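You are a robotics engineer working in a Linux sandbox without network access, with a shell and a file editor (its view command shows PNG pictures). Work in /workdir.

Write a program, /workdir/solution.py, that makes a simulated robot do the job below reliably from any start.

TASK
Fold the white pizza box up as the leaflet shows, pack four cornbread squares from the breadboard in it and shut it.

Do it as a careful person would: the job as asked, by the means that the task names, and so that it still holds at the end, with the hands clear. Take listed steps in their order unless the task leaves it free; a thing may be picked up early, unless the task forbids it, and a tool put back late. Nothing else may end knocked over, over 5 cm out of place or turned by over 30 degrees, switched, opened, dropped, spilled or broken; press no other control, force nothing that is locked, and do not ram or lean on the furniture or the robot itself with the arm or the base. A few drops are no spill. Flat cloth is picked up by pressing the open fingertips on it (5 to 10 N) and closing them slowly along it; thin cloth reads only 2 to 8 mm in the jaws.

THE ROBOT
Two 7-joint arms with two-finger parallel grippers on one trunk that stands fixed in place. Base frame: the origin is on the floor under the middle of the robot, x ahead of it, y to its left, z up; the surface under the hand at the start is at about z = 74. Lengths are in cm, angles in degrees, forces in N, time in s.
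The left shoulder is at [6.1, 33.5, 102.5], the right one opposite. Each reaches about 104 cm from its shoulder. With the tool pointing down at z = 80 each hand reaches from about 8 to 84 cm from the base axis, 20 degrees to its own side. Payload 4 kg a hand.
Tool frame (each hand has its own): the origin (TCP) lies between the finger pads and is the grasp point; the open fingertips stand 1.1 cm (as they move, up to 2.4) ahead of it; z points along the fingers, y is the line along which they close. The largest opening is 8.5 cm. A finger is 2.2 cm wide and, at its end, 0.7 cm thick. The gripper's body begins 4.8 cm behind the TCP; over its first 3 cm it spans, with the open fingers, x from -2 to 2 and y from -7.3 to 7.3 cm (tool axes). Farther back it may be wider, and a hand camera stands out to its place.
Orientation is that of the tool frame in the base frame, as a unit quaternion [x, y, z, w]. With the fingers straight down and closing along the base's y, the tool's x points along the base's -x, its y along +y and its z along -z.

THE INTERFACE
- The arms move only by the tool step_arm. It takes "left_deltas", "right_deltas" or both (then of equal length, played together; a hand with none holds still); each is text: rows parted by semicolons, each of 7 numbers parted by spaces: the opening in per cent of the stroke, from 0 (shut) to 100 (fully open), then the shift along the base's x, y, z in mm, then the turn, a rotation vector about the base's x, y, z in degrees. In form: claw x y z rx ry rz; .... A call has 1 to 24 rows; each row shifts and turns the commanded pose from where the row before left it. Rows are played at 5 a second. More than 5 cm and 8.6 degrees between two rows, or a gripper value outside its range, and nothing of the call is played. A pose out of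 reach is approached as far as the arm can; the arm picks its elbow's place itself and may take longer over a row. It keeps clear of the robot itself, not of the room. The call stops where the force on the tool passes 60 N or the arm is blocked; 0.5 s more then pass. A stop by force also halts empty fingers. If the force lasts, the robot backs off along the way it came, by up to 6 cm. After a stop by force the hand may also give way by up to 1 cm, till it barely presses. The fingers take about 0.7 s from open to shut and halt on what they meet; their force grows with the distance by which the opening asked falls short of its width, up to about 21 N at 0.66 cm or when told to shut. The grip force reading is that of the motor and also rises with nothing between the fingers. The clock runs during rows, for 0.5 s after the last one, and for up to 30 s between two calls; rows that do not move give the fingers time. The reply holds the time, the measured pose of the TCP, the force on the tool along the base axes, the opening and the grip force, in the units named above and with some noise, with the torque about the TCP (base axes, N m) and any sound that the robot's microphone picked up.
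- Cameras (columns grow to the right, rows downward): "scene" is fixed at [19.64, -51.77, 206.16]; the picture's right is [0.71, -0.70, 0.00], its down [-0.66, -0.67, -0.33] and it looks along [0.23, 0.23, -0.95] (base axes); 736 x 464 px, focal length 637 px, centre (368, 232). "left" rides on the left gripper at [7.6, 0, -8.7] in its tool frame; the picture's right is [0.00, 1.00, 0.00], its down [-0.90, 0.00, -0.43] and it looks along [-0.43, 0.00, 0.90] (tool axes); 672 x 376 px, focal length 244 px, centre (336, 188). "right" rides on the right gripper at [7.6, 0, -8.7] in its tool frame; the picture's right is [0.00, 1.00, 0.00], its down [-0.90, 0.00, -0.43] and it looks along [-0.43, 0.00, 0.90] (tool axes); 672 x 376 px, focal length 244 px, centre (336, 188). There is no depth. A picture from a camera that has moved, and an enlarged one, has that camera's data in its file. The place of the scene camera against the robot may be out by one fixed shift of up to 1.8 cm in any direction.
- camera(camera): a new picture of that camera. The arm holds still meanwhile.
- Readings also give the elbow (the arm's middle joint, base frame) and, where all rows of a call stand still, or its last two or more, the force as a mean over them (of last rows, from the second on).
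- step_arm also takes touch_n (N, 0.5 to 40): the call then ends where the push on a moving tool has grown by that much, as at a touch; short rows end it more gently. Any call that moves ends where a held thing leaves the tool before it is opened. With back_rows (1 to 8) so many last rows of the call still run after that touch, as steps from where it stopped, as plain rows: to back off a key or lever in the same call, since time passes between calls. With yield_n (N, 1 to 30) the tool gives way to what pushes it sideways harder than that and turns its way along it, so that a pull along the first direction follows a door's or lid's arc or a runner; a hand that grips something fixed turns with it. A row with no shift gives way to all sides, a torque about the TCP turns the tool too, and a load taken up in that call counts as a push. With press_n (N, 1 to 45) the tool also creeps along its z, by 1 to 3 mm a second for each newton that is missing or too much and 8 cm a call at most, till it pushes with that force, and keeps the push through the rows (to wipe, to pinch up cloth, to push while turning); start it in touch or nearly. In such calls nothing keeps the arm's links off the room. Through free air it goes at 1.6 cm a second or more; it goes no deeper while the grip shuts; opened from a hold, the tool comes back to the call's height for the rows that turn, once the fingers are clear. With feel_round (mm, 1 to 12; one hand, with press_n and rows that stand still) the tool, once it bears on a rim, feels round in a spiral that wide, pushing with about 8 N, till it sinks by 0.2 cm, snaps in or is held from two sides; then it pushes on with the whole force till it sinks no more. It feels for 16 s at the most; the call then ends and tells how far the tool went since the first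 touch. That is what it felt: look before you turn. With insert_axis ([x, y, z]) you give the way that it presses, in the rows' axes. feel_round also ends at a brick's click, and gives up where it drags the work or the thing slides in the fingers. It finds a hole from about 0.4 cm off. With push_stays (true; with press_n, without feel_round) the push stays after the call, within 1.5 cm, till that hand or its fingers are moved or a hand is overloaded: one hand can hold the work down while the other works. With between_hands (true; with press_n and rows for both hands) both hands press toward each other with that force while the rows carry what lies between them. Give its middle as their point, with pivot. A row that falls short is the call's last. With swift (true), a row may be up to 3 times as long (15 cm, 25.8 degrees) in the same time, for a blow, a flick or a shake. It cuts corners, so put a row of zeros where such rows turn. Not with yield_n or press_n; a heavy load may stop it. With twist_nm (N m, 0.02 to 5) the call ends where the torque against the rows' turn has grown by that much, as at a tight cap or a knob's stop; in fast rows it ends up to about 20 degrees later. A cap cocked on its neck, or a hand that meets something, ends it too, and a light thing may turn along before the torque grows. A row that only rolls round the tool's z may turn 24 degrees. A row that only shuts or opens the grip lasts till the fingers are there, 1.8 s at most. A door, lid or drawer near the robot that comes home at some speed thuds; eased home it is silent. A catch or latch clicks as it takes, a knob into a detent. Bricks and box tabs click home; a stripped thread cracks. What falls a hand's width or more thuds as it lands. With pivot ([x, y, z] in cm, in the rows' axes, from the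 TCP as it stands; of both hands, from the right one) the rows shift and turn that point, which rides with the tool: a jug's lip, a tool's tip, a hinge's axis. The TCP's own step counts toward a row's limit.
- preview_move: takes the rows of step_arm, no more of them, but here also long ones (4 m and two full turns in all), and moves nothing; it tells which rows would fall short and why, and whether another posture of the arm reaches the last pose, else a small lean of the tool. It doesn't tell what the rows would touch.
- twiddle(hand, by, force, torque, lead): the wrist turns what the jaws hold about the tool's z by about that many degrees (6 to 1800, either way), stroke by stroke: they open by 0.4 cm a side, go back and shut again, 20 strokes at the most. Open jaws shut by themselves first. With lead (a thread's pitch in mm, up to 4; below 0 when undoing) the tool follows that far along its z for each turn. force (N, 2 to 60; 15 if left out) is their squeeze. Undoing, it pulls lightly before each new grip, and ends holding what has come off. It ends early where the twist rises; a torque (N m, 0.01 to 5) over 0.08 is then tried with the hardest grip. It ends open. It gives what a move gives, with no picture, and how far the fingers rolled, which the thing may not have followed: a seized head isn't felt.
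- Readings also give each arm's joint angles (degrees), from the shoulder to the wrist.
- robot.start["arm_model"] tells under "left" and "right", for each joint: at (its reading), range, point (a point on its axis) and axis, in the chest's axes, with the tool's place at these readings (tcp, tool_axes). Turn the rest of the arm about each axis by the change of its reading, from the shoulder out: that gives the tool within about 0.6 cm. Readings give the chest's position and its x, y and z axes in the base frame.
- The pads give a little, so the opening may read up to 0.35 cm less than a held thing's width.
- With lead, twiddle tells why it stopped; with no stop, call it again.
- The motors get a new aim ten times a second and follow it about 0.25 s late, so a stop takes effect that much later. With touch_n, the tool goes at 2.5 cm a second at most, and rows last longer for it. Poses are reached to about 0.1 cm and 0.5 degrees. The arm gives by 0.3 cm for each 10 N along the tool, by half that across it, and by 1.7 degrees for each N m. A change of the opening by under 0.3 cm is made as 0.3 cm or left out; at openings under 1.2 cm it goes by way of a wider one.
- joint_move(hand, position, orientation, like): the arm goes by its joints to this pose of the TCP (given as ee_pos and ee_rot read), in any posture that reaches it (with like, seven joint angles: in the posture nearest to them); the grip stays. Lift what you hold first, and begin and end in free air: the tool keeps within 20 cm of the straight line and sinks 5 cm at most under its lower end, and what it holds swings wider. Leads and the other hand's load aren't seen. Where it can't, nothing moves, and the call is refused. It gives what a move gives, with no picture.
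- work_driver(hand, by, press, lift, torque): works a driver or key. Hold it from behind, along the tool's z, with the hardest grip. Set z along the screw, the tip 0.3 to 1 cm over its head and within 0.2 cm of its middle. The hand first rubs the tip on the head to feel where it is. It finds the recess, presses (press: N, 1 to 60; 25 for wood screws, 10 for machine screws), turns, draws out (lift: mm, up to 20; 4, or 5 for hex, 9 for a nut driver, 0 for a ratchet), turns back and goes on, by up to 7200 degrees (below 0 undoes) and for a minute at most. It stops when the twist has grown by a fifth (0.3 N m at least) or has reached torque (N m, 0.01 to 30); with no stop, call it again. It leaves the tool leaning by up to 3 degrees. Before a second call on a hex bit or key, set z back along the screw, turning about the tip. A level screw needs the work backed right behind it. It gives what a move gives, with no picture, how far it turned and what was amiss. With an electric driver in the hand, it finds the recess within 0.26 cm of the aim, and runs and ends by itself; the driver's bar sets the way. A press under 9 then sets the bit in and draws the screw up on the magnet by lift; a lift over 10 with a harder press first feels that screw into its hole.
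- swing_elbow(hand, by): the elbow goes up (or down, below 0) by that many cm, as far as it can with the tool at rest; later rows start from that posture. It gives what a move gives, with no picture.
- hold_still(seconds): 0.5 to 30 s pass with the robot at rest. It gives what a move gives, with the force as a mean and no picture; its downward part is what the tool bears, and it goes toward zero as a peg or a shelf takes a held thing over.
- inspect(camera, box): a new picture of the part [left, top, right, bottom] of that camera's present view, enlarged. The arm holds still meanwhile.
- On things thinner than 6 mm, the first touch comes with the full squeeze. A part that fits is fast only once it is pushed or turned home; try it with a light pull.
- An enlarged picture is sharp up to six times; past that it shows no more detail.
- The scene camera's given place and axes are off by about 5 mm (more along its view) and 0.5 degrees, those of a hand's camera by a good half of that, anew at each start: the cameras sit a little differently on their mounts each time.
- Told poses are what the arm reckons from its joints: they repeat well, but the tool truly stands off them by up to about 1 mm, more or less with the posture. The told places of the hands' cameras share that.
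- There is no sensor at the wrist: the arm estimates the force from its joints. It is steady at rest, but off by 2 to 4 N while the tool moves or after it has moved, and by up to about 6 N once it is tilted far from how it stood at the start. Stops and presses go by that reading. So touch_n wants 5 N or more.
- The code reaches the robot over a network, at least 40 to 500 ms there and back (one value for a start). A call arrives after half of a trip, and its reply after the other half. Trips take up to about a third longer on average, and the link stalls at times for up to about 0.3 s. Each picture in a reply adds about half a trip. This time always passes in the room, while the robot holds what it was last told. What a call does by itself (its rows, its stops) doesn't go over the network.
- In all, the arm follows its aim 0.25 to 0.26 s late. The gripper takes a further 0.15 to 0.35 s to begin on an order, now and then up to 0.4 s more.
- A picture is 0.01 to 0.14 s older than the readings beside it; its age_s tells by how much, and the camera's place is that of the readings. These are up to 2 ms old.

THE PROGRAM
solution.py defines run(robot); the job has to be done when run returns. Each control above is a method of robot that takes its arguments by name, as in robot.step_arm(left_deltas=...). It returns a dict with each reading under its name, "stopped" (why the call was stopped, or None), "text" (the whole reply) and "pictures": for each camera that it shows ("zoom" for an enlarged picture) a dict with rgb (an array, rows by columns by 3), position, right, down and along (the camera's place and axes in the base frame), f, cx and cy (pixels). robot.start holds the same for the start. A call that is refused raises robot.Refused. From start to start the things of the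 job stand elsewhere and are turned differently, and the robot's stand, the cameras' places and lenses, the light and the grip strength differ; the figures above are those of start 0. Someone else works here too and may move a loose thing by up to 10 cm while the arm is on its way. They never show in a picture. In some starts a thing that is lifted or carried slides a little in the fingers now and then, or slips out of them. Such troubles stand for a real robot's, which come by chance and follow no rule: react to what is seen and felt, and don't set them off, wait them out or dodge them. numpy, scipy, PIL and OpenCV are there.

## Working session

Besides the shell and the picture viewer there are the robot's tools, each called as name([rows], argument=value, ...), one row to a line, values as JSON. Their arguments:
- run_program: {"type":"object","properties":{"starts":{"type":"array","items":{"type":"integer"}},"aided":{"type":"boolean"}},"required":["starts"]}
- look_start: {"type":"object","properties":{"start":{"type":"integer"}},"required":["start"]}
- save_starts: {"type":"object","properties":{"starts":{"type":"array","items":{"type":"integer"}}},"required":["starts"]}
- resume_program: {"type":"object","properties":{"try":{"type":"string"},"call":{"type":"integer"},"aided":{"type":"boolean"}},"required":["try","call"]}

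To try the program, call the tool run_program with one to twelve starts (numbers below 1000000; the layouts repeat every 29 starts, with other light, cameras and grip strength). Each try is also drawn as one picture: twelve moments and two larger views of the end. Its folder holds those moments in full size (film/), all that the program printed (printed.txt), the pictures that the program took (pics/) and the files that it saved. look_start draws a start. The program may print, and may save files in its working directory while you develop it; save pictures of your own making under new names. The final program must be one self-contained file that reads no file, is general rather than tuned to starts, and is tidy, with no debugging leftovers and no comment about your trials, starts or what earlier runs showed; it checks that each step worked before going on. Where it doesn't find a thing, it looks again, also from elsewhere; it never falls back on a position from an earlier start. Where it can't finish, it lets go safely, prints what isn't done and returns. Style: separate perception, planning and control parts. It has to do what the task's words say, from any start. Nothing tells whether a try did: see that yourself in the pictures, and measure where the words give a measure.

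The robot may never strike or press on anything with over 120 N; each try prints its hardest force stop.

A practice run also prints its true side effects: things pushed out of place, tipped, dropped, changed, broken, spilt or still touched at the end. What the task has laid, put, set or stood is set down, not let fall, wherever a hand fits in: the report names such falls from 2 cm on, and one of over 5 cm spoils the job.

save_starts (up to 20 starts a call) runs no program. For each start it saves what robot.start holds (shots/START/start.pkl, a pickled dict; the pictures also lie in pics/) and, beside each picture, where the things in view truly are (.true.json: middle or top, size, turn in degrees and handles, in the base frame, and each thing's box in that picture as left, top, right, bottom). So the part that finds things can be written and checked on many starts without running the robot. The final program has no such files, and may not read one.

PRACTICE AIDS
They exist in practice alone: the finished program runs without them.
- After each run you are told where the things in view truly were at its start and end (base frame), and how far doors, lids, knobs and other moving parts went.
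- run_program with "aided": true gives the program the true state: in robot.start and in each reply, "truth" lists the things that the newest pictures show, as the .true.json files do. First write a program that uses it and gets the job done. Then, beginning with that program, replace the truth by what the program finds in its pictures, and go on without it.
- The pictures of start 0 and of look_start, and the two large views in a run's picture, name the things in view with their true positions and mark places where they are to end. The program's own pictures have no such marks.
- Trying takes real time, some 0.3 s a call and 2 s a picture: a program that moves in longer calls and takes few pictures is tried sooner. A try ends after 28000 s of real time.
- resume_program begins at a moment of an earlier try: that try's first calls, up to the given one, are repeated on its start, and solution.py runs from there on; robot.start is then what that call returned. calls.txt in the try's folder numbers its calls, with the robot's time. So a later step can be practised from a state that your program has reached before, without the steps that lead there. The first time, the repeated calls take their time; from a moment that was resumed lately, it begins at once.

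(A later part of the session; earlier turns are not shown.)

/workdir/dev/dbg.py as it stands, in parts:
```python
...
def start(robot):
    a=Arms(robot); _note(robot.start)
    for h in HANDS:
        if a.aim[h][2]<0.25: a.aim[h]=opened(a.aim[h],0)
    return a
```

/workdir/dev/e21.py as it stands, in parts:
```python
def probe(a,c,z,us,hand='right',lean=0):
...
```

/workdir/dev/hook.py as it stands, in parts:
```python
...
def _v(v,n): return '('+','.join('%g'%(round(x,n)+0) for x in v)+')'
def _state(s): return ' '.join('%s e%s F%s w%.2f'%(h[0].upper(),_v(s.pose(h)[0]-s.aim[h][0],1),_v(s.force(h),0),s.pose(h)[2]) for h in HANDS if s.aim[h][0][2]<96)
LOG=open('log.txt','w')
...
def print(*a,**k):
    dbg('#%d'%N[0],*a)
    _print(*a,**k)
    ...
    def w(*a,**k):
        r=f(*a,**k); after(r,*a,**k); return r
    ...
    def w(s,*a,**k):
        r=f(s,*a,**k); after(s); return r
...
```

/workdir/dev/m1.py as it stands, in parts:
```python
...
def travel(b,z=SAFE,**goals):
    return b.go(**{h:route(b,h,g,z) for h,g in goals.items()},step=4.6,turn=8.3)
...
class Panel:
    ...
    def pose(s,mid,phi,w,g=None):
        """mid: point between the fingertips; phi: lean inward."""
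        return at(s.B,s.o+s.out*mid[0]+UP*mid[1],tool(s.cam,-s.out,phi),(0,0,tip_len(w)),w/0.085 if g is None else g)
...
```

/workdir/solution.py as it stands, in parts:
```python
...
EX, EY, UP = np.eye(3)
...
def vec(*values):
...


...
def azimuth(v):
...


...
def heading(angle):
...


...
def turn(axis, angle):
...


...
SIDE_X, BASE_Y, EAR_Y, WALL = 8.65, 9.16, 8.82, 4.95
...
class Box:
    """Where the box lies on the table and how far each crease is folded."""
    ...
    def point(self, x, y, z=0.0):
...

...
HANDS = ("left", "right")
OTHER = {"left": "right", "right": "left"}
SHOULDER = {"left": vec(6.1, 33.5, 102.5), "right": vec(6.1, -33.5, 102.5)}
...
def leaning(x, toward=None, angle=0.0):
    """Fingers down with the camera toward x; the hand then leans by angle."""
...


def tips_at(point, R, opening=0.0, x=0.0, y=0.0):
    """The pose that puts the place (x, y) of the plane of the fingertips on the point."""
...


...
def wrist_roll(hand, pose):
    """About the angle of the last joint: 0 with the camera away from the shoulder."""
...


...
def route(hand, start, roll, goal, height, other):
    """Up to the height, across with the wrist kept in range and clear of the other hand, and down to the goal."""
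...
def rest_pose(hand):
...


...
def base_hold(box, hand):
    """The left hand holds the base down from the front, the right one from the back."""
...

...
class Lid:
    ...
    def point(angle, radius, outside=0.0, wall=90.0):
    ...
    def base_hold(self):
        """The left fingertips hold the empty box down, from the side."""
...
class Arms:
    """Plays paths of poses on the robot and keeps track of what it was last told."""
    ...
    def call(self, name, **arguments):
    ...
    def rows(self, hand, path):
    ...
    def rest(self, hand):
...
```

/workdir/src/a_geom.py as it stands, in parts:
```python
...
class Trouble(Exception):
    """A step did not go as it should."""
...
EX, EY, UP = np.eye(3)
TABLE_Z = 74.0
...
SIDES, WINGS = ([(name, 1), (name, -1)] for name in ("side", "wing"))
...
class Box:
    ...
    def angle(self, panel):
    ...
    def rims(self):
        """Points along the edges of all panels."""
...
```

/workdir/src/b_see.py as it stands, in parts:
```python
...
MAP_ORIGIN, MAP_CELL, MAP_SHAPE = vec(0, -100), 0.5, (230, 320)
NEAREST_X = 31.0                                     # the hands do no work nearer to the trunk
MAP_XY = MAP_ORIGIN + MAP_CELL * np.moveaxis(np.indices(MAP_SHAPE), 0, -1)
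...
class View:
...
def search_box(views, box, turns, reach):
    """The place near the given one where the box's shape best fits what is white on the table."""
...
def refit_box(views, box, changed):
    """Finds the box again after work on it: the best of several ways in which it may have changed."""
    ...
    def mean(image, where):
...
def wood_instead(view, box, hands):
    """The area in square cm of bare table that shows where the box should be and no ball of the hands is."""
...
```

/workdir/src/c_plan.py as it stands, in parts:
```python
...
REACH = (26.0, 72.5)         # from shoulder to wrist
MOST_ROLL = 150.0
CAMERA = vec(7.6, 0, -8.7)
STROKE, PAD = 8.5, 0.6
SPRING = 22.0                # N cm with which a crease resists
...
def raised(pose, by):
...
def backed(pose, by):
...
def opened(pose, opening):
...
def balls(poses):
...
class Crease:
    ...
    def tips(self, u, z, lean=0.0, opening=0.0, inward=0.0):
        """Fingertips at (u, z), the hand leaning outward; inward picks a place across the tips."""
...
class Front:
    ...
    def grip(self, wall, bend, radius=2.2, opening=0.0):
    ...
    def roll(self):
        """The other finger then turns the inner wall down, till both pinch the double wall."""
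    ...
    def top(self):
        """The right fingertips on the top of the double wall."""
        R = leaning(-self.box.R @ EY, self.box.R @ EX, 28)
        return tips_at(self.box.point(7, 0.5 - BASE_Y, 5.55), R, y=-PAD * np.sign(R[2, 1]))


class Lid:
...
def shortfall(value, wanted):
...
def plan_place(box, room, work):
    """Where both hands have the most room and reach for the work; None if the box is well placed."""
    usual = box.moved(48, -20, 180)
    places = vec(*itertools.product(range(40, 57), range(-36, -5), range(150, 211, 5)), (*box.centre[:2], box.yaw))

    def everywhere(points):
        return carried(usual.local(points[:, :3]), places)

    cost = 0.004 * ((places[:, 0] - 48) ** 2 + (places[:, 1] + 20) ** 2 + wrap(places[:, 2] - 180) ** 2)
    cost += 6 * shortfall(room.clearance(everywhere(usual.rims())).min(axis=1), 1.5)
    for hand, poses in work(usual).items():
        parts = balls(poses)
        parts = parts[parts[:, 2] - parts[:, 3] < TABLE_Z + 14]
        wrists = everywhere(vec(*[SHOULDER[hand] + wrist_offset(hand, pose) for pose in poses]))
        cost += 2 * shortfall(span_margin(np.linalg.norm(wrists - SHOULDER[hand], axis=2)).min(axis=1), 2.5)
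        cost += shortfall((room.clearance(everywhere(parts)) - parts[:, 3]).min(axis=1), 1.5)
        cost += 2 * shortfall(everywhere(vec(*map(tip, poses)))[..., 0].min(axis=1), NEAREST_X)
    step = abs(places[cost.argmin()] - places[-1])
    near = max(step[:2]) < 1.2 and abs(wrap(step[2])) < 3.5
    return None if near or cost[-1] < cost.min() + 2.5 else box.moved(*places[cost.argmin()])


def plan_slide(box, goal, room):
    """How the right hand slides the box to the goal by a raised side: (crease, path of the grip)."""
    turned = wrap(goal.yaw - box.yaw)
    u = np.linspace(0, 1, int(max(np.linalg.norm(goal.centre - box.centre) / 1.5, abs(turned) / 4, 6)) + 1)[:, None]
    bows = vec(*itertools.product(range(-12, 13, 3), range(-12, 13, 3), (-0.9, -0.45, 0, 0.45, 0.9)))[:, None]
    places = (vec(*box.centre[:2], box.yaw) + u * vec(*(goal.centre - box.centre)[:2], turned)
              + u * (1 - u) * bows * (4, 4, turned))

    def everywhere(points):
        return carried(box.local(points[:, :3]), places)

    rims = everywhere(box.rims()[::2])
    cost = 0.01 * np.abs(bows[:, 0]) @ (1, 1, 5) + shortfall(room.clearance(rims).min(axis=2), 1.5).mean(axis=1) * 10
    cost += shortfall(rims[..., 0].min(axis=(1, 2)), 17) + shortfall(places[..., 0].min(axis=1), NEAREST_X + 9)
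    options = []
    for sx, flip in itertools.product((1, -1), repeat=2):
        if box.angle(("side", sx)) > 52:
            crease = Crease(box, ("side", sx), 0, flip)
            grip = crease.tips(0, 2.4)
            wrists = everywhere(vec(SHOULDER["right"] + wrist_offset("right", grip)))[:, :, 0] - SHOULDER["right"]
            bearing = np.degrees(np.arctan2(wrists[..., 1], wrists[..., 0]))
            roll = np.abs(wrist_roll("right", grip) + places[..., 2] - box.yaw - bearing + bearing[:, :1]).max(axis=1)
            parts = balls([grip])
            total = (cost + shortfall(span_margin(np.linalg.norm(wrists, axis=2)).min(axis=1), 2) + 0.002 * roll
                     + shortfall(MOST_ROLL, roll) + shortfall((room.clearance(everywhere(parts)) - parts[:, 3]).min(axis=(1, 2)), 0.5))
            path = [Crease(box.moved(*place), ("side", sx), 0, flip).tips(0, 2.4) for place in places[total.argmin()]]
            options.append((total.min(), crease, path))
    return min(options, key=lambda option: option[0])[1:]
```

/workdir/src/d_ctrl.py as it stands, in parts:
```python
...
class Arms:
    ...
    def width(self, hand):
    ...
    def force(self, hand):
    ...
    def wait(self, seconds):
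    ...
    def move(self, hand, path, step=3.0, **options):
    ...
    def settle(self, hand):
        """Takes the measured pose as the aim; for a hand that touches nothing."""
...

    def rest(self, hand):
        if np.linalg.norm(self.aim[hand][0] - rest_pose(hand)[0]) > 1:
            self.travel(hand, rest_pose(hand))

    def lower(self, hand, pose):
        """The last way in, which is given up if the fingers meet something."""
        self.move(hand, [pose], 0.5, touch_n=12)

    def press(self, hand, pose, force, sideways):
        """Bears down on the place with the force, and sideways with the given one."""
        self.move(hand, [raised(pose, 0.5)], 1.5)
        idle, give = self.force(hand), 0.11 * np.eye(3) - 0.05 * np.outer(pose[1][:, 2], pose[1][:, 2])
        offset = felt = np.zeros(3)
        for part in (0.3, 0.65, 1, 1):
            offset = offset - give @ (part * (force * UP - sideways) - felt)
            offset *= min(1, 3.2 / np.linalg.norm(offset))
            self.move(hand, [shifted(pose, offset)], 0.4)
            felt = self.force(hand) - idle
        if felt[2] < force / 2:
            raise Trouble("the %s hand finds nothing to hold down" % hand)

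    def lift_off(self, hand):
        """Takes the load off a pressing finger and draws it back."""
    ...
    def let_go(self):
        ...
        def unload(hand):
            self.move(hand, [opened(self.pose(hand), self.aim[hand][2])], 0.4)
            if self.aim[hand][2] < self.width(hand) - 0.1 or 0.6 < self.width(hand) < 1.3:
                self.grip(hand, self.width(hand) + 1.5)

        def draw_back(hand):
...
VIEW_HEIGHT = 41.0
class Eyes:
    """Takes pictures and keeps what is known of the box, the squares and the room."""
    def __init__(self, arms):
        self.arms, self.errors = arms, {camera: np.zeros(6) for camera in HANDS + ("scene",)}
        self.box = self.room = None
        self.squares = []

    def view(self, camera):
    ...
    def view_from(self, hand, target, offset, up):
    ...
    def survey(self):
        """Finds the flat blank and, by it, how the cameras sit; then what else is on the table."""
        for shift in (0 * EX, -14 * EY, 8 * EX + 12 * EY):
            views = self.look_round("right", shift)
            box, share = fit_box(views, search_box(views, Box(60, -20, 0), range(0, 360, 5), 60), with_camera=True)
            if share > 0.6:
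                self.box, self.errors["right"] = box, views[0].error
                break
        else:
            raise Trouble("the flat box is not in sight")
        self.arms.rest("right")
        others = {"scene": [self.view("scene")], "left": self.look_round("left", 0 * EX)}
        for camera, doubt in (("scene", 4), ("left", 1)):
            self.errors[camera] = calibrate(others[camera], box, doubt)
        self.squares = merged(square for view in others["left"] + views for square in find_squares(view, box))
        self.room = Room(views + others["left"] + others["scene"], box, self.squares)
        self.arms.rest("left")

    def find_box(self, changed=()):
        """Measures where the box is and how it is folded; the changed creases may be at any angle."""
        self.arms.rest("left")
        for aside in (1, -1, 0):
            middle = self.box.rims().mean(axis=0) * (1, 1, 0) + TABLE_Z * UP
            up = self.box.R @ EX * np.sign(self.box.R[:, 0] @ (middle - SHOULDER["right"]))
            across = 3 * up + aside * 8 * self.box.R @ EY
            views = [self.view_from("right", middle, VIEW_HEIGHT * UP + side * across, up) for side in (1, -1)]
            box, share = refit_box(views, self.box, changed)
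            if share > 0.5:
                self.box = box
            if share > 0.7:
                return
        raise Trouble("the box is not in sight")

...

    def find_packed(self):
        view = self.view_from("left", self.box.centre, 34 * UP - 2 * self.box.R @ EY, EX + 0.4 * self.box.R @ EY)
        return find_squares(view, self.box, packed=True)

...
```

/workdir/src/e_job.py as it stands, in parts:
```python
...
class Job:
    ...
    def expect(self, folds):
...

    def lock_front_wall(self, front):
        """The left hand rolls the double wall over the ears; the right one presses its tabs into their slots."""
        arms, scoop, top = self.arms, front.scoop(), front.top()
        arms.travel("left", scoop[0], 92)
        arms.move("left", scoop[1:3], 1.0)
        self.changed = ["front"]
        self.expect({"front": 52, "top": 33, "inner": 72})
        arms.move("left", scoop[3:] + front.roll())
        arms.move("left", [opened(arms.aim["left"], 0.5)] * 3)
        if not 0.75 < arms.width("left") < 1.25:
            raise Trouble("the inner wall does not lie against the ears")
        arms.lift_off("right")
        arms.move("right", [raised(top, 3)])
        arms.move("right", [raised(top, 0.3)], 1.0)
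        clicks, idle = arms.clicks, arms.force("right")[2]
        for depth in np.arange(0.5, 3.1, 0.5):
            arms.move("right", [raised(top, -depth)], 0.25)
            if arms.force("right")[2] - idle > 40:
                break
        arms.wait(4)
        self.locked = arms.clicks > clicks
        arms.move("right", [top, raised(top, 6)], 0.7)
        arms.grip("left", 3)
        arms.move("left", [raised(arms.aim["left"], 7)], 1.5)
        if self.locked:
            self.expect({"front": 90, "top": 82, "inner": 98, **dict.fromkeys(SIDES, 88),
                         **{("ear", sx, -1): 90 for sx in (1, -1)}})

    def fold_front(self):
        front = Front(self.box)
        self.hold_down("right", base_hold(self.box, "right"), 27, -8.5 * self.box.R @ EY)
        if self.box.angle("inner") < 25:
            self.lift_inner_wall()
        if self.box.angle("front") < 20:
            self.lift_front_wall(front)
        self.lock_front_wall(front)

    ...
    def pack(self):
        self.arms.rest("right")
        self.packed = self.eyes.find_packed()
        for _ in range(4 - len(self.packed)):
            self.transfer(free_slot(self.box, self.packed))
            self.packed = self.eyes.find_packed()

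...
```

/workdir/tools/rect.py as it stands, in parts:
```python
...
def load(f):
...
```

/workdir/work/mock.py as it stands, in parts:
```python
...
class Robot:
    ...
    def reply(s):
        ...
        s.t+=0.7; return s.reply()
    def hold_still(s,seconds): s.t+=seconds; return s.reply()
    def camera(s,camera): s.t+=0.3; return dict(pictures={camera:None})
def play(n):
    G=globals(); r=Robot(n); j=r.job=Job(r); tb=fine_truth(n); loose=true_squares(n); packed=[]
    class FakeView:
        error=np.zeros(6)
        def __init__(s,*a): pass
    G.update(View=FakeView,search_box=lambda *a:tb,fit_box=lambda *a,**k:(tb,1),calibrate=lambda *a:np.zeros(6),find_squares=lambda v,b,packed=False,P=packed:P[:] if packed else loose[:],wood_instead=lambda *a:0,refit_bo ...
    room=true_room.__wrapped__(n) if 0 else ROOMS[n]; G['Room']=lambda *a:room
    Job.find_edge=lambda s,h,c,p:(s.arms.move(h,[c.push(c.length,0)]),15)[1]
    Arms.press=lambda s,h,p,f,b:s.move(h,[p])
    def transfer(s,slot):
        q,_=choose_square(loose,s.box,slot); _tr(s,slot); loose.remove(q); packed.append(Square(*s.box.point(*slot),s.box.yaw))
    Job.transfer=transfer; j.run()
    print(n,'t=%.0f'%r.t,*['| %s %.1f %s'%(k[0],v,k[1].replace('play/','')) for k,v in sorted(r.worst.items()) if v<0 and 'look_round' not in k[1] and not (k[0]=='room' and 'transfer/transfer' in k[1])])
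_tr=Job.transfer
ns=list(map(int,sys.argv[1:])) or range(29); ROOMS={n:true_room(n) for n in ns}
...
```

```bash
cd /workdir && python3 - <<'EOF'
import pickle,numpy as np
s=pickle.load(open('shots/0/start.pkl','rb'))
for h in ('left','right'):
    m=s['arm_model'][h]
    print(h,{k:v for k,v in m.items() if k!='joints'} if isinstance(m,dict) else m)
    for j in m.get('joints',[]): print('  ',j)
print([k for k in s])
EOF
grep -h "joints \[" runs/048_start*/log.txt | head; grep -n "preview" dev/*.py | head -5 | cut -c1-250
```

```text
left {'at': [12.31, 35.88, -27.72, 69.15, 16.09, 78.68, 141.33], 'range': [[-175.0, 175.0], [-126.0, 126.0], [-175.0, 175.0], [2.0, 145.0], [-175.0, 175.0], [-117.0, 117.0], [-175.0, 175.0]], 'point': [[6.0, 33.0, -12.84], [6.11, 33.52, 0.0], [18.3, 31.52, 17.05], [29.99, 28.39, 34.27], [45.6, 15.14, 30.35], [53.7, 8.64, 28.27], [53.68, 8.62, 11.52]], 'axis': [[0.0, 0.0, -1.0], [0.2131, 0.977, 0.0], [0.5726, -0.1249, 0.8103], [0.5569, 0.7846, -0.2726], [0.7661, -0.612, -0.1964], [0.624, 0.7814, -0.0008], [-0.0006, -0.0006, -1.0]], 'slides': [False, False, False, False, False, False, False], 'tcp': [53.68, 8.61, -2.68], 'tool_axes': [[-1.0, -0.001, 0.0006], [-0.001, 1.0, -0.0006], [-0.0006, -0.0006, -1.0]]}
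right {'at': [-27.34, 31.26, -65.76, 82.71, 28.46, 84.04, 141.89], 'range': [[-175.0, 175.0], [-126.0, 126.0], [-175.0, 175.0], [2.0, 145.0], [-175.0, 175.0], [-117.0, 117.0], [-175.0, 175.0]], 'point': [[6.0, -33.0, -12.84], [5.75, -33.48, 0.0], [15.16, -39.06, 17.98], [24.53, -43.61, 36.27], [40.53, -30.37, 34.43], [48.82, -23.85, 33.34], [48.83, -23.84, 16.6]], 'axis': [[0.0, 0.0, 1.0], [0.4593, 0.8883, 0.0], [-0.4609, 0.2383, -0.8548], [-0.5039, 0.7226, 0.4731], [-0.7831, -0.6134, 0.1028], [-0.6167, 0.7872, -0.0011], [-0.0014, 0.0002, 1.0]], 'slides': [False, False, False, False, False, False, False], 'tcp': [48.85, -23.85, 2.39], 'tool_axes': [[-1.0, 0.0006, -0.0014], [0.0006, 1.0, -0.0002], [0.0014, -0.0002, -1.0]]}
['stopped', 'text', 'time_s', 'left_ee_pos', 'left_ee_rot', 'left_ft_force', 'left_wrist_torque', 'left_grip_width', 'left_gripper_force', 'left_joint angles', 'left_elbow', 'right_ee_pos', 'right_ee_rot', 'right_ft_force', 'right_wrist_torque', 'right_grip_width', 'right_gripper_force', 'right_joint angles', 'right_elbow', 'chest position', 'chest axes', 'pictures', 'arm_model']
dev/dbg.py:13:    if name!='preview_move': _note(r)
dev/lib0.py:73:    def preview(s,**W):
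dev/lib0.py:79:        r=s.robot.preview_move(**{h+'_deltas':'; '.join(v) for h,v in rows.items()}); s.n+=1
```

View /workdir/runs/048_start0/film.png

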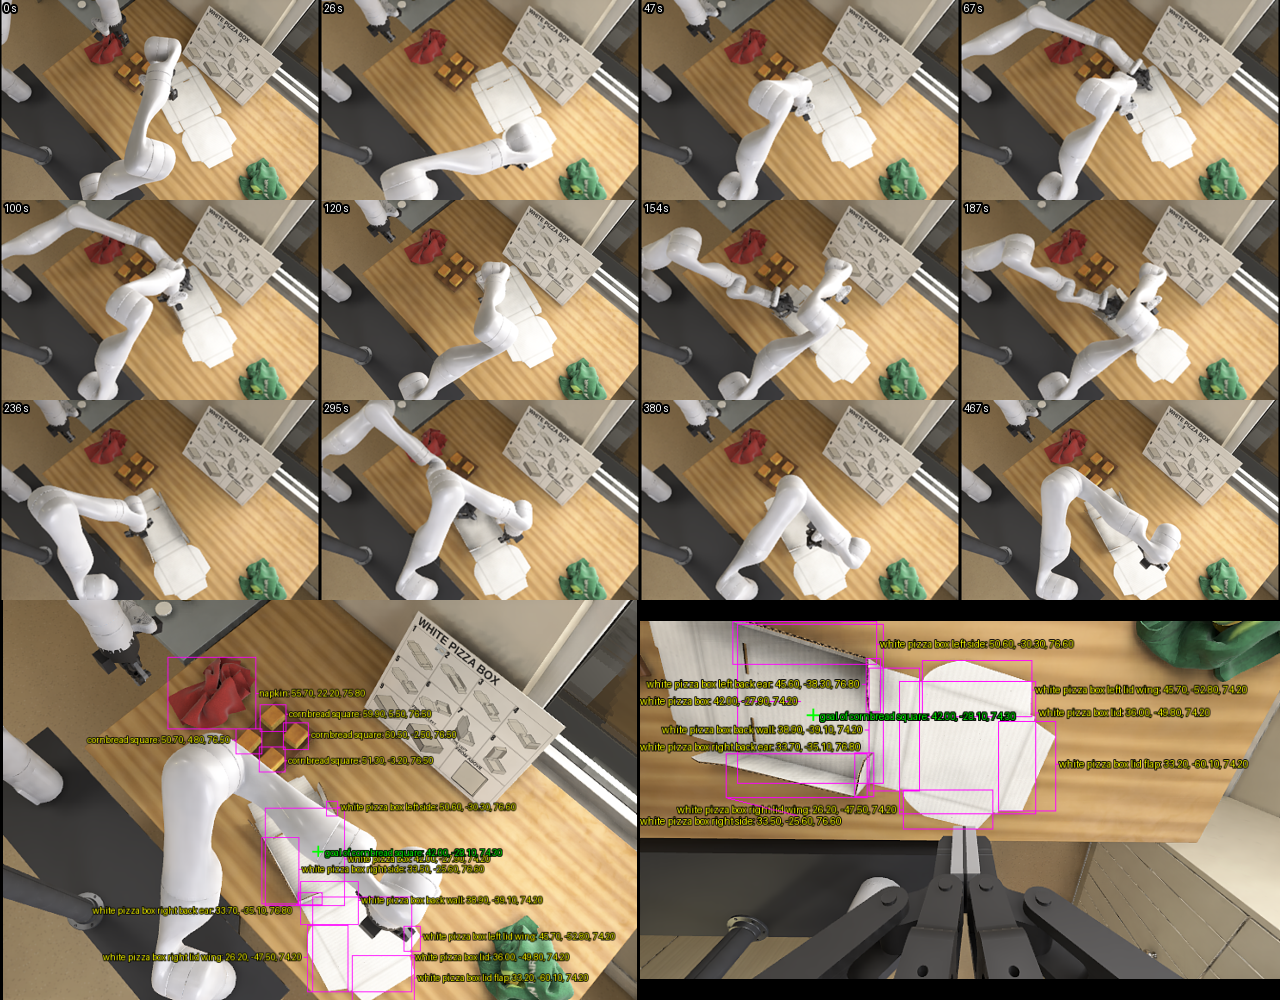

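```bash
cd /workdir && cat > dev/probe.py <<'EOF'
import pickle
def run(robot):
    a=Arms(robot); out=open('log.txt','w')
    def P(*x): print(*x,file=out,flush=True)
    def J(): P('J',a.reading['left_joint angles'],a.reading['right_joint angles'],a.reading['left_elbow'],a.reading['right_elbow'],a.reading['time_s'])
    J(); a.rest('right'); a.rest('left'); J()
    def pv(hand,goals):
        path=[]; here=a.aim[hand]; roll=a.reading[hand+'_joint angles'][6]*(-1 if hand=='left' else 1)
        for g in goals:
            r=route(hand,here,roll,g,88,a.aim[OTHER[hand]]); k=24//len(goals)
            path+=[r[i] for i in np.unique(np.linspace(0,len(r)-1,k).round().astype(int))]; here=g; roll=wrist_roll(hand,g)
        try: t=robot.preview_move(**{hand+'_deltas':a.rows(hand,path)})['text']
        except robot.Refused as e: t='REF '+str(e)
        return len(path),' '.join(l for l in t.split('\n') if not l.startswith(('left_','right_','chest','time_s')))
    P(pv('right',[tips_at(vec(45,-20,75),leaning(EX))])); P(pv('right',[tips_at(vec(15,0,85),leaning(EX))]))
    R={}
    for hand in HANDS:
        for y in range(-45,26,10):
            for x in (20,24,28,32):
                R['v',hand,x,y]=pv(hand,[tips_at(vec(x,y,75),leaning(heading(azimuth(vec(x,y,0)-SHOULDER[hand])+60)))])
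    for x,y,yaw in itertools.product((38,41,44,47),(-28,-20,-12),(165,180,195)):
        B=Box(x,y,yaw); R['hold',x,y,yaw]=pv('right',[base_hold(B,'right')])
        for lean,back in ((28,0),(15,0),(12,12)):
            Rm=turn(B.R@EX,-back)@leaning(-B.R@EY,B.R@EX,lean)
            R['top',x,y,yaw,lean,back]=pv('right',[base_hold(B,'right'),tips_at(B.point(7,0.5-BASE_Y,5.55),Rm)])
    pickle.dump(R,open('probe.pkl','wb'))
    for hand,like in (('right',[20,10,0,110,0,60,0]),('left',[-20,10,0,110,0,60,0])):
        p=rest_pose(hand)
        r=a.call('joint_move',hand=hand,position=p[0].tolist(),orientation=Rotation.from_matrix(p[1]).as_quat().tolist(),like=like); P(r['text'][-300:]); J()
EOF
cat src/*.py dev/probe.py > solution.py; cat mkdev
```

```text
#!/bin/sh
cd /workdir; ./mk src/a_geom.py src/b_see.py src/c_plan.py src/d_ctrl.py src/e_job.py dev/hook.py
```

run_program(starts=[0], aided=true)

```text
start 0: the program ran to its end; ended at 84 s after 216 calls; force stops 0; side effects: none; picture: runs/049_start0/film.png
truly, at the start (base frame, cm): white pizza box middle [63.2, -27.6, 74.2], turned 161.0 degrees; cornbread square middle [50.7, 4.8, 76.5], turned 98.0 degrees; white pizza box inside top [63.1, -27.7, 74.3], turned 161.0 degrees; cornbread square middle [60.5, -2.5, 76.5], turned 97.0 degrees; cornbread square middle [51.3, -3.2, 76.5], turned 94.0 degrees; cornbread square middle [59.9, 5.5, 76.5], turned 92.0 degrees; breadboard middle [55.6, 1.2, 74.5], turned 95.0 degrees; napkin middle [55.7, 22.2, 75.8], its own corners [[59.8, 24.4, 74.1], [65.3, 18.4, 74.1], [57.2, 13.4, 74.1], [44.6, 31.0, 74.1]], 29% lying open; white pizza box right side middle [52.6, -24.0, 74.2], turned to -0.0 degrees (shut 90.0, open 0.0); white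 pizza box right back ear middle [49.0, -35.0, 74.2], turned to -0.0 degrees (shut 90.0, open 0.0); white pizza box right front ear middle [56.4, -12.9, 74.2], turned to -0.0 degrees (shut 90.0, open 0.0); white pizza box back wall middle [59.5, -38.6, 74.2], turned to -0.1 degrees (shut 90.0, open 0.0); white pizza box inner wall middle [68.6, -11.3, 74.2], turned to 0.0 degrees (shut 90.0, open 0.0); white pizza box front wall middle [66.9, -16.5, 74.2], turned to -0.0 degrees (shut 90.0, open 0.0); white pizza box wall top middle [67.7, -13.9, 74.2], turned to -0.0 degrees (shut 90.0, open 0.0); white pizza box right lid wing middle [46.2, -46.2, 74.1], turned to 0.0 degrees (shut 90.0, open 0.0)
truly, at the end (base frame, cm): white pizza box middle [63.2, -27.6, 74.2], turned 161.0 degrees; cornbread square middle [50.7, 4.8, 76.5], turned 98.0 degrees; white pizza box inside top [63.1, -27.7, 74.3], turned 161.0 degrees; cornbread square middle [60.5, -2.5, 76.5], turned 97.0 degrees; cornbread square middle [51.3, -3.2, 76.5], turned 94.0 degrees; cornbread square middle [59.9, 5.5, 76.5], turned 92.0 degrees; white pizza box right lid wing middle [46.2, -46.2, 74.1], turned to 0.0 degrees (shut 90.0, open 0.0); napkin middle [55.7, 22.2, 75.8], its own corners [[59.8, 24.4, 74.1], [65.3, 18.4, 74.1], [57.2, 13.4, 74.1], [44.6, 31.0, 74.1]], 29% lying open; white pizza box lid flap middle [52.6, -59.2, 74.2], turned to 0.0 degrees (shut 90.0, open 0.0); white pizza box lid middle [55.9, -49.1, 74.1], turned to 0.1 degrees (shut 90.0, open 0.0); white pizza box right back ear middle [49.0, -35.0, 74.2], turned to -0.0 degrees (shut 90.0, open 0.0); white pizza box back wall middle [59.5, -38.6, 74.2], turned to -0.1 degrees (shut 90.0, open 0.0); breadboard middle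 [55.6, 1.2, 74.5], turned 95.0 degrees; white pizza box left lid wing middle [65.4, -52.6, 74.1], turned to 0.0 degrees (shut 90.0, open 0.0); white pizza box right side middle [52.6, -24.0, 74.2], turned to -0.0 degrees (shut 90.0, open 0.0); white pizza box left back ear middle [70.0, -42.1, 74.2], turned to -0.0 degrees (shut 90.0, open 0.0)
truly, parts that move: white pizza box right side turns from 90 (shut) to 0 (open) degrees: -0 at the start, -0 to -0 on the way, -0 at the end; white pizza box right back ear turns from 90 (shut) to 0 (open) degrees: -0 at the start, -0 to -0 on the way, -0 at the end; white pizza box right front ear turns from 90 (shut) to 0 (open) degrees: -0 at the start, -0 to -0 on the way, -0 at the end; white pizza box back wall turns from 90 (shut) to 0 (open) degrees: -0.1 at the start, -0.1 to -0.1 on the way, -0.1 at the end; white pizza box inner wall turns from 90 (shut) to 0 (open) degrees: 0 at the start, 0 to 0 on the way, 0 at the end; white pizza box front wall turns from 90 (shut) to 0 (open) degrees: -0 at the start, -0 to -0 on the way, -0 at the end; white pizza box wall top turns from 90 (shut) to 0 (open) degrees: -0 at the start, -0 to -0 on the way, -0 at the end; white pizza box right lid wing turns from 90 (shut) to 0 (open) degrees: 0 at the start, 0 to 0 on the way, 0 at the end
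```

```bash
cd /workdir && cut -c1-520 runs/049_start0/log.txt; python3 - <<'EOF'
import pickle,re,itertools
R=pickle.load(open('/workdir/runs/049_start0/probe.pkl','rb'))
def c(v):
    t=v[1]
    return 'B' if 'body' in t else 'J'+''.join(re.findall(r'joint ([\d, ]+) at',t)[:1]).replace(', ','') if 'at its end' in t else 'A' if 'other arm' in t else 'R' if 'REF' in t else 'x' if 'short' in t and 'short by' in t else '.'
for h in ('left','right'):
    print(h); [print(x,[c(R['v',h,x,y]) for y in range(-45,26,10)]) for x in (20,24,28,32)]
for x in (38,41,44,47):
    print(x,' | '.join(' '.join(c(R['hold',x,y,w])+':'+''.join(c(R['top',x,y,w,*k]) for k in ((28,0),(15,0),(12,12))) for w in (165,180,195)) for y in (-28,-20,-12)))
print(R['top',41,-20,180,28,0])
EOF
```

```text
J [12.3, 35.9, -27.7, 69.1, 16.1, 78.7, 141.3] [-27.3, 31.3, -65.8, 82.7, 28.5, 84.0, 141.9] [30.02, 28.42, 136.7] [24.49, -43.61, 138.8] 0.0
J [21.8, 5.9, 3.2, 105.2, -0.3, 68.7, -18.6] [-47.3, 10.6, -22.4, 100.5, 4.1, 69.6, 23.6] [10.3, 31.9, 144.3] [10.61, -38.91, 143.89] 13.5
(11, 'every row is in reach')
(16, 'every row is in reach')
 1.3, -0.6]
right_wrist_torque: [-0.05, 0.15, 0.07]
right_grip_width: 0.0
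right_gripper_force: 17.4
right_joint angles: [-12.8, 9.1, 17.9, 101.8, -2.7, 69.5, 31.3]
right_elbow: [12.61, -35.09, 143.98]
chest position: [0.0, 0.01, 102.47]
chest axes: [[1.0, 0.0, 0.0], [0.0, 1.0, 0.0], [0.0, 0.0, 1.0]]
J [21.8, 5.9, 3.2, 105.2, -0.2, 68.7, -18.6] [-12.8, 9.1, 17.9, 101.8, -2.7, 69.5, 31.3] [10.3, 31.9, 144.3] [12.61, -35.09, 143.98] 82.1
 1.1, -1.0]
right_wrist_torque: [-0.02, 0.09, 0.08]
right_grip_width: 0.0
right_gripper_force: 17.0
right_joint angles: [-12.8, 9.1, 17.9, 101.9, -2.7, 69.4, 31.2]
right_elbow: [12.61, -35.09, 143.98]
chest position: [0.0, 0.01, 102.47]
chest axes: [[1.0, 0.0, 0.0], [0.0, 1.0, 0.0], [0.0, 0.0, 1.0]]
J [4.0, 6.8, -16.6, 104.7, 2.2, 68.5, -21.3] [-12.8, 9.1, 17.9, 101.9, -2.7, 69.4, 31.2] [10.8, 33.19, 144.29] [12.61, -35.09, 143.98] 84.3
left
20 ['J4', '.', '.', '.', '.', '.', '.', 'J4']
24 ['J4', '.', '.', '.', '.', '.', '.', 'J4']
28 ['J4', '.', '.', '.', '.', '.', '.', '.']
32 ['J4', '.', '.', '.', '.', '.', '.', '.']
right
20 ['J4', 'J4', 'J4', '.', '.', '.', '.', '.']
24 ['J4', 'J4', 'J4', '.', '.', '.', '.', '.']
28 ['.', 'J4', '.', '.', '.', '.', '.', 'A']
32 ['.', '.', '.', '.', '.', '.', '.', 'A']
38 .:... .:J4.J4 .:J4J4J4 | .:... .:... .:J4.. | .:... .:... .:...
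41 .:... .:J4.. .:J4J4. | .:... .:... .:J4.. | .:... .:... .:...
44 .:... .:J4.. .:J4.. | .:... .:... .:J4.. | .:... .:... .:...
47 .:... .:... .:J4.. | .:... .:... .:... | .:... .:... .:...
(24, 'every row is in reach')
```

```bash
cd /workdir && cat > tools/ed.py <<'EOF'
A,B,C,D,E=('/workdir/src/%s.py'%n for n in ('a_geom','b_see','c_plan','d_ctrl','e_job')); H='/workdir/dev/hook.py'
def sub(f,a,b):
    s=open(f).read(); assert s.count(a)==1,(f,s.count(a),a); open(f,'w').write(s.replace(a,b))
def between(f,a,b,new):
    s=open(f).read(); assert s.count(a)==1,(f,s.count(a),a); i=s.index(a); j=s.index(b,i+len(a)) if b else len(s); open(f,'w').write(s[:i]+new+s[j:])
EOF
python3 - <<'EOF'
import sys; sys.path.insert(0,'tools')
from ed import *
sub(D,'''                for hand in HANDS:
                    self.settle(hand)
                slid''','''                for hand in HANDS:
                    if reply["stopped"] or hand + " hand out of reach" in reply["text"]:
                        self.settle(hand)
                slid''')
between(D,"    def rest(self, hand):","    def lower(",'''    def rest(self, hand):
        """Takes a hand out of the way and unwinds its arm, whose joints stray in the course of the work."""
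        goal = rest_pose(hand)
        try:
            if np.linalg.norm(self.aim[hand][0] - goal[0]) > 1:
                self.travel(hand, goal)
            if abs(self.reading[hand + "_joint angles"][2]) < 20:
                return
        except Trouble:
            if self.aim[hand][0][2] < goal[0][2] - 5:
                self.move(hand, [raised(self.aim[hand], goal[0][2] - self.aim[hand][0][2])])
        self.call("joint_move", hand=hand, position=goal[0].tolist(),
                  orientation=Rotation.from_matrix(goal[1]).as_quat().tolist(), like=REST_JOINTS[hand])
        self.settle(hand)

''')
sub(C,"MOST_ROLL = 150.0\n",'MOST_ROLL = 150.0\nREST_JOINTS = {"left": [20, 6, 0, 105, 0, 69, -20], "right": [-27, 10, 0, 101, 0, 69, 27]}\n')
sub(D,'''0.11 * np.eye(3) - 0.05 * np.outer''','''0.08 * np.eye(3) - 0.04 * np.outer''')
sub(D,"for part in (0.3, 0.65, 1, 1):","for part in (0.4, 0.8, 1, 1, 1):")
sub(D,'''            if self.aim[hand][2] < self.width(hand) - 0.1 or 0.6 < self.width(hand) < 1.3:
                self.grip(hand, self.width(hand) + 1.5)
''','''            if hand == "left" and self.on_double_wall:
                self.move(hand, [opened(self.aim[hand], opening) for opening in np.linspace(self.width(hand), STROKE, 8)])
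            elif self.aim[hand][2] < self.width(hand) - 0.1:
                self.grip(hand, min(self.width(hand) + 1.5, STROKE))
''') if 0 else None
sub(D,'''            if self.aim[hand][2] < self.width(hand) - 0.1 or 0.6 < self.width(hand) < 1.3:
                self.grip(hand, self.width(hand) + 1.5)
''','''            if self.aim[hand][2] < self.width(hand) - 0.1:
                self.grip(hand, min(self.width(hand) + 1.5, STROKE))
''')
between(E,"    def lock_front_wall(self, front):","    def fold_front(self):",'''    def lock_front_wall(self, front):
        """The left hand rolls the double wall over the ears; the right one presses its tabs into their slots."""
        arms, scoop = self.arms, front.scoop()
        arms.travel("left", scoop[0], 92)
        arms.move("left", scoop[1:3], 1.0)
        self.changed = ["front"]
        self.expect({"front": 52, "top": 33, "inner": 72})
        try:
            arms.move("left", scoop[3:] + front.roll())
            arms.move("left", [opened(arms.aim["left"], 0.5)] * 3)
            if not 0.75 < arms.width("left") < 1.25:
                raise Trouble("the inner wall does not lie against the ears")
            arms.lift_off("right")
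            self.press_tabs_home(front.top())
        finally:
            here = arms.pose("left")
            arms.move("left", [opened(here, opening) for opening in np.linspace(here[2], 3 if self.locked else STROKE, 8)])
            arms.move("left", [backed(arms.aim["left"], 8)], 1.5)

    def press_tabs_home(self, top):
        arms = self.arms
        arms.move("right", [raised(top, 3)])
        arms.move("right", [raised(top, 0.3)], 1.0)
        clicks, idle = arms.clicks, arms.force("right")[2]
        for depth in np.arange(0.5, 3.1, 0.5):
            arms.move("right", [raised(top, -depth)], 0.25)
            if arms.force("right")[2] - idle > 40:
                break
        arms.wait(4)
        self.locked = arms.clicks > clicks
        if self.locked:
            self.expect({"front": 90, "top": 85, "inner": 95, **dict.fromkeys(SIDES, 88),
                         **{("ear", sx, -1): 90 for sx in (1, -1)}})
        arms.move("right", [top, raised(top, 6)], 0.7)

''')
sub(C,"R = leaning(-self.box.R @ EY, self.box.R @ EX, 28)","R = leaning(-self.box.R @ EY, self.box.R @ EX, 20)")
between(D,"    def find_box(self, changed=()):","    def find_packed(self):",'''    def look_at_box(self, aside):
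        middle = self.box.rims().mean(axis=0) * (1, 1, 0) + TABLE_Z * UP
        up = self.box.R @ EX * np.sign(self.box.R[:, 0] @ (middle - SHOULDER["right"]))
        across = 3 * up + aside * 8 * self.box.R @ EY
        try:
            return [self.view_from("right", middle, VIEW_HEIGHT * UP + side * across, up) for side in (1, -1)]
        except Trouble:
            return [self.view("right")]
        finally:
            self.arms.rest("right")

    def find_box(self, changed=()):
        """Measures where the box is and how it is folded; the changed creases may be at any angle."""
        self.arms.rest("left")
        before = self.box
        for aside in (1, -1, 0, 1):
            box, share = refit_box(self.look_at_box(aside), self.box, changed)
            if share > 0.7:
                self.box = box
                if np.linalg.norm(box.point(0, 20) - before.point(0, 20)) + np.linalg.norm(box.centre - before.centre) < 1.5:
                    self.tolerance = max(self.tolerance, 1.5 * self.alarm)
                self.alarm = 0.0
                return
            self.box = box if share > 0.5 else search_box([self.view("scene")], self.box, range(0, 360, 5), 60)
        raise Trouble("the box is not in sight")

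    def confirm(self, *hands):
        """Makes sure that the box is still where it was; an alarm that proves false raises the tolerance."""
        for camera in ("scene",) + hands:
            in_view = balls([self.arms.pose(hand) for hand in HANDS if hand != camera])
            area = wood_instead(self.view(camera), self.box, in_view)
            if area > self.tolerance:
                self.alarm = area
                raise Trouble("the box seems to have been moved")

''')
sub(D,"        self.squares = []\n","        self.squares, self.alarm, self.tolerance = [], 0.0, 6.0\n")
sub(E,'''        self.arms.rest("right")
        self.packed = self.eyes.find_packed()
        for _''','''        self.packed = self.eyes.find_packed()
        for _''')
sub(C,"range(40, 57), range(-36, -5)","range(36, 57), range(-36, -3)")
sub(C,'''        cost += 2 * shortfall(everywhere(vec(*map(tip, poses)))[..., 0].min(axis=1), NEAREST_X)
''','''        tips = everywhere(vec(*map(tip, poses)))
        cost += 2 * shortfall(np.where(tips[..., 2] < TABLE_Z + 1, tips[..., 0], np.inf).min(axis=1), NEAREST_X)
''')
sub(C,"NEAREST_X + 9)","NEAREST_X + 5)")
sub(B,"NEAREST_X = 31.0                                     # the hands do no work nearer to the trunk","NEAREST_X = 31.0                                     # nearer to the robot, the table may have ended")
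sub(H,"return ' '.join('%s e%s F%s w%.2f'%(h[0].upper(),_v(s.pose(h)[0]-s.aim[h][0],1),_v(s.force(h),0),s.pose(h)[2]) for h in HANDS if s.aim[h][0][2]<96)",
 "return ' '.join('%s e%s F%s w%.2f'%(h[0].upper(),_v(s.pose(h)[0]-s.aim[h][0],1),_v(s.force(h),0),s.pose(h)[2]) for h in HANDS if s.aim[h][0][2]<96)+' J[%s %s]'%tuple(_v(s.reading[h+'_joint angles'],0) for h in HANDS)")
sub(H,"l[:200]","l[:300]")
s=open('tools/lg').read().replace("        if 'all' not in keep","        if 'J' not in keep: l=re.sub(r' ?J\\[[^]]*\\]','',l)\n        if 'all' not in keep"); open('tools/lg','w').write(s)
sub('work/mock.py',"    def hold_still(","    def joint_move(s,**k): return s.reply()\n    def hold_still(")
sub('work/mock.py',"    def transfer(s,slot):","    Eyes.look_at_box=_lab\n    pp=_pp\n    def plan_place(b,room,w):\n        r=pp(b,room,w)\n        if r: PL.append('%s(%d,%d,%d)'%(w.__name__[0],*r.centre[:2],r.yaw))\n        return r\n    PL=[]; G['plan_place']=plan_place\n    def transfer(s,slot):")
sub('work/mock.py',"print(n,'t=%.0f'%r.t,","print(n,'t=%.0f'%r.t,*PL,")
sub('work/mock.py',"_tr=Job.transfer","_tr=Job.transfer; _lab=Eyes.look_at_box; _pp=plan_place")
sub('work/mock.py',"'transfer/transfer' in k[1]","'transfer/' in k[1]")
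EOF
(timeout 570 python3 work/mock.py 0 2 4 6 8 10 12 14 16 18 20 22 24 26 28 > work/m1.txt 2>&1 &  timeout 570 python3 work/mock.py 1 3 5 7 9 11 13 15 17 19 21 23 25 27 > work/m2.txt 2>&1; wait); cat work/m1.txt work/m2.txt | cut -c1-330
```

```text
0 t=940 s(48,-29,180) s(50,-29,180) w(38,-15,195) l(48,-20,180)
2 t=867 s(48,-25,180) w(39,-15,190) l(42,-13,195)
4 t=863 s(46,-17,190) w(42,-17,190) l(43,-7,200)
6 t=843 s(48,-20,180) l(47,-11,185) | reach -0.6 shut/lift_off | reach -0.2 shut/hold_down/travel
8 t=844 s(48,-15,180) l(39,-7,200) | room -0.8 shut/travel
10 t=841 w(43,-21,180) l(48,-17,180)
12 t=852 s(48,-15,180) l(53,-4,195) | reach -0.5 shut/lift_off | reach -0.2 shut/hold_down/travel
14 t=848 s(48,-20,180) l(51,-16,175)
16 t=866 s(49,-25,180) w(42,-22,180) l(45,-14,195)
18 t=844 s(48,-20,180) l(49,-12,180)
20 t=823 s(46,-20,180)
22 t=875 s(48,-20,180) w(51,-16,180) l(52,-7,190) | reach -0.1 shut/lift_off
24 t=939 s(45,-23,180) s(50,-27,180) w(44,-21,180) l(48,-20,180) | gap -0.4 raise_first_side/fold/push_over+right
26 t=822 s(48,-20,180)
28 t=875 s(48,-20,180) w(44,-21,180) l(48,-20,180)
1 t=843 s(48,-20,180) l(49,-11,180) | reach -0.6 shut/lift_off | reach -0.1 shut/hold_down/travel
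3 t=861 s(48,-20,180) l(37,-8,205)
5 t=872 s(48,-26,175) w(42,-17,190) l(48,-16,180)
7 t=823 s(48,-20,180)
9 t=841 s(48,-20,180) l(49,-11,180) | reach -0.6 shut/lift_off | reach -0.1 shut/hold_down/travel
11 t=872 s(50,-20,180) w(45,-19,190) l(53,-10,180)
13 t=838 w(43,-18,190) l(44,-14,190)
15 t=864 s(49,-24,180) w(41,-16,190) l(48,-16,180)
17 t=865 s(48,-28,180) w(41,-19,185) l(48,-20,180)
19 t=840 s(48,-20,180) l(52,-6,190) | reach -0.9 shut/lift_off | reach -0.5 shut/hold_down/travel
21 t=869 s(48,-20,180) w(45,-20,185) l(42,-18,190)
23 t=871 s(48,-20,180) w(45,-20,185) l(48,-16,180)
25 t=865 s(48,-20,180) w(45,-20,180) l(49,-11,180) | reach -0.6 shut/lift_off | reach -0.1 shut/hold_down/travel
27 t=869 s(49,-19,180) w(48,-18,185) l(53,-15,185)
```

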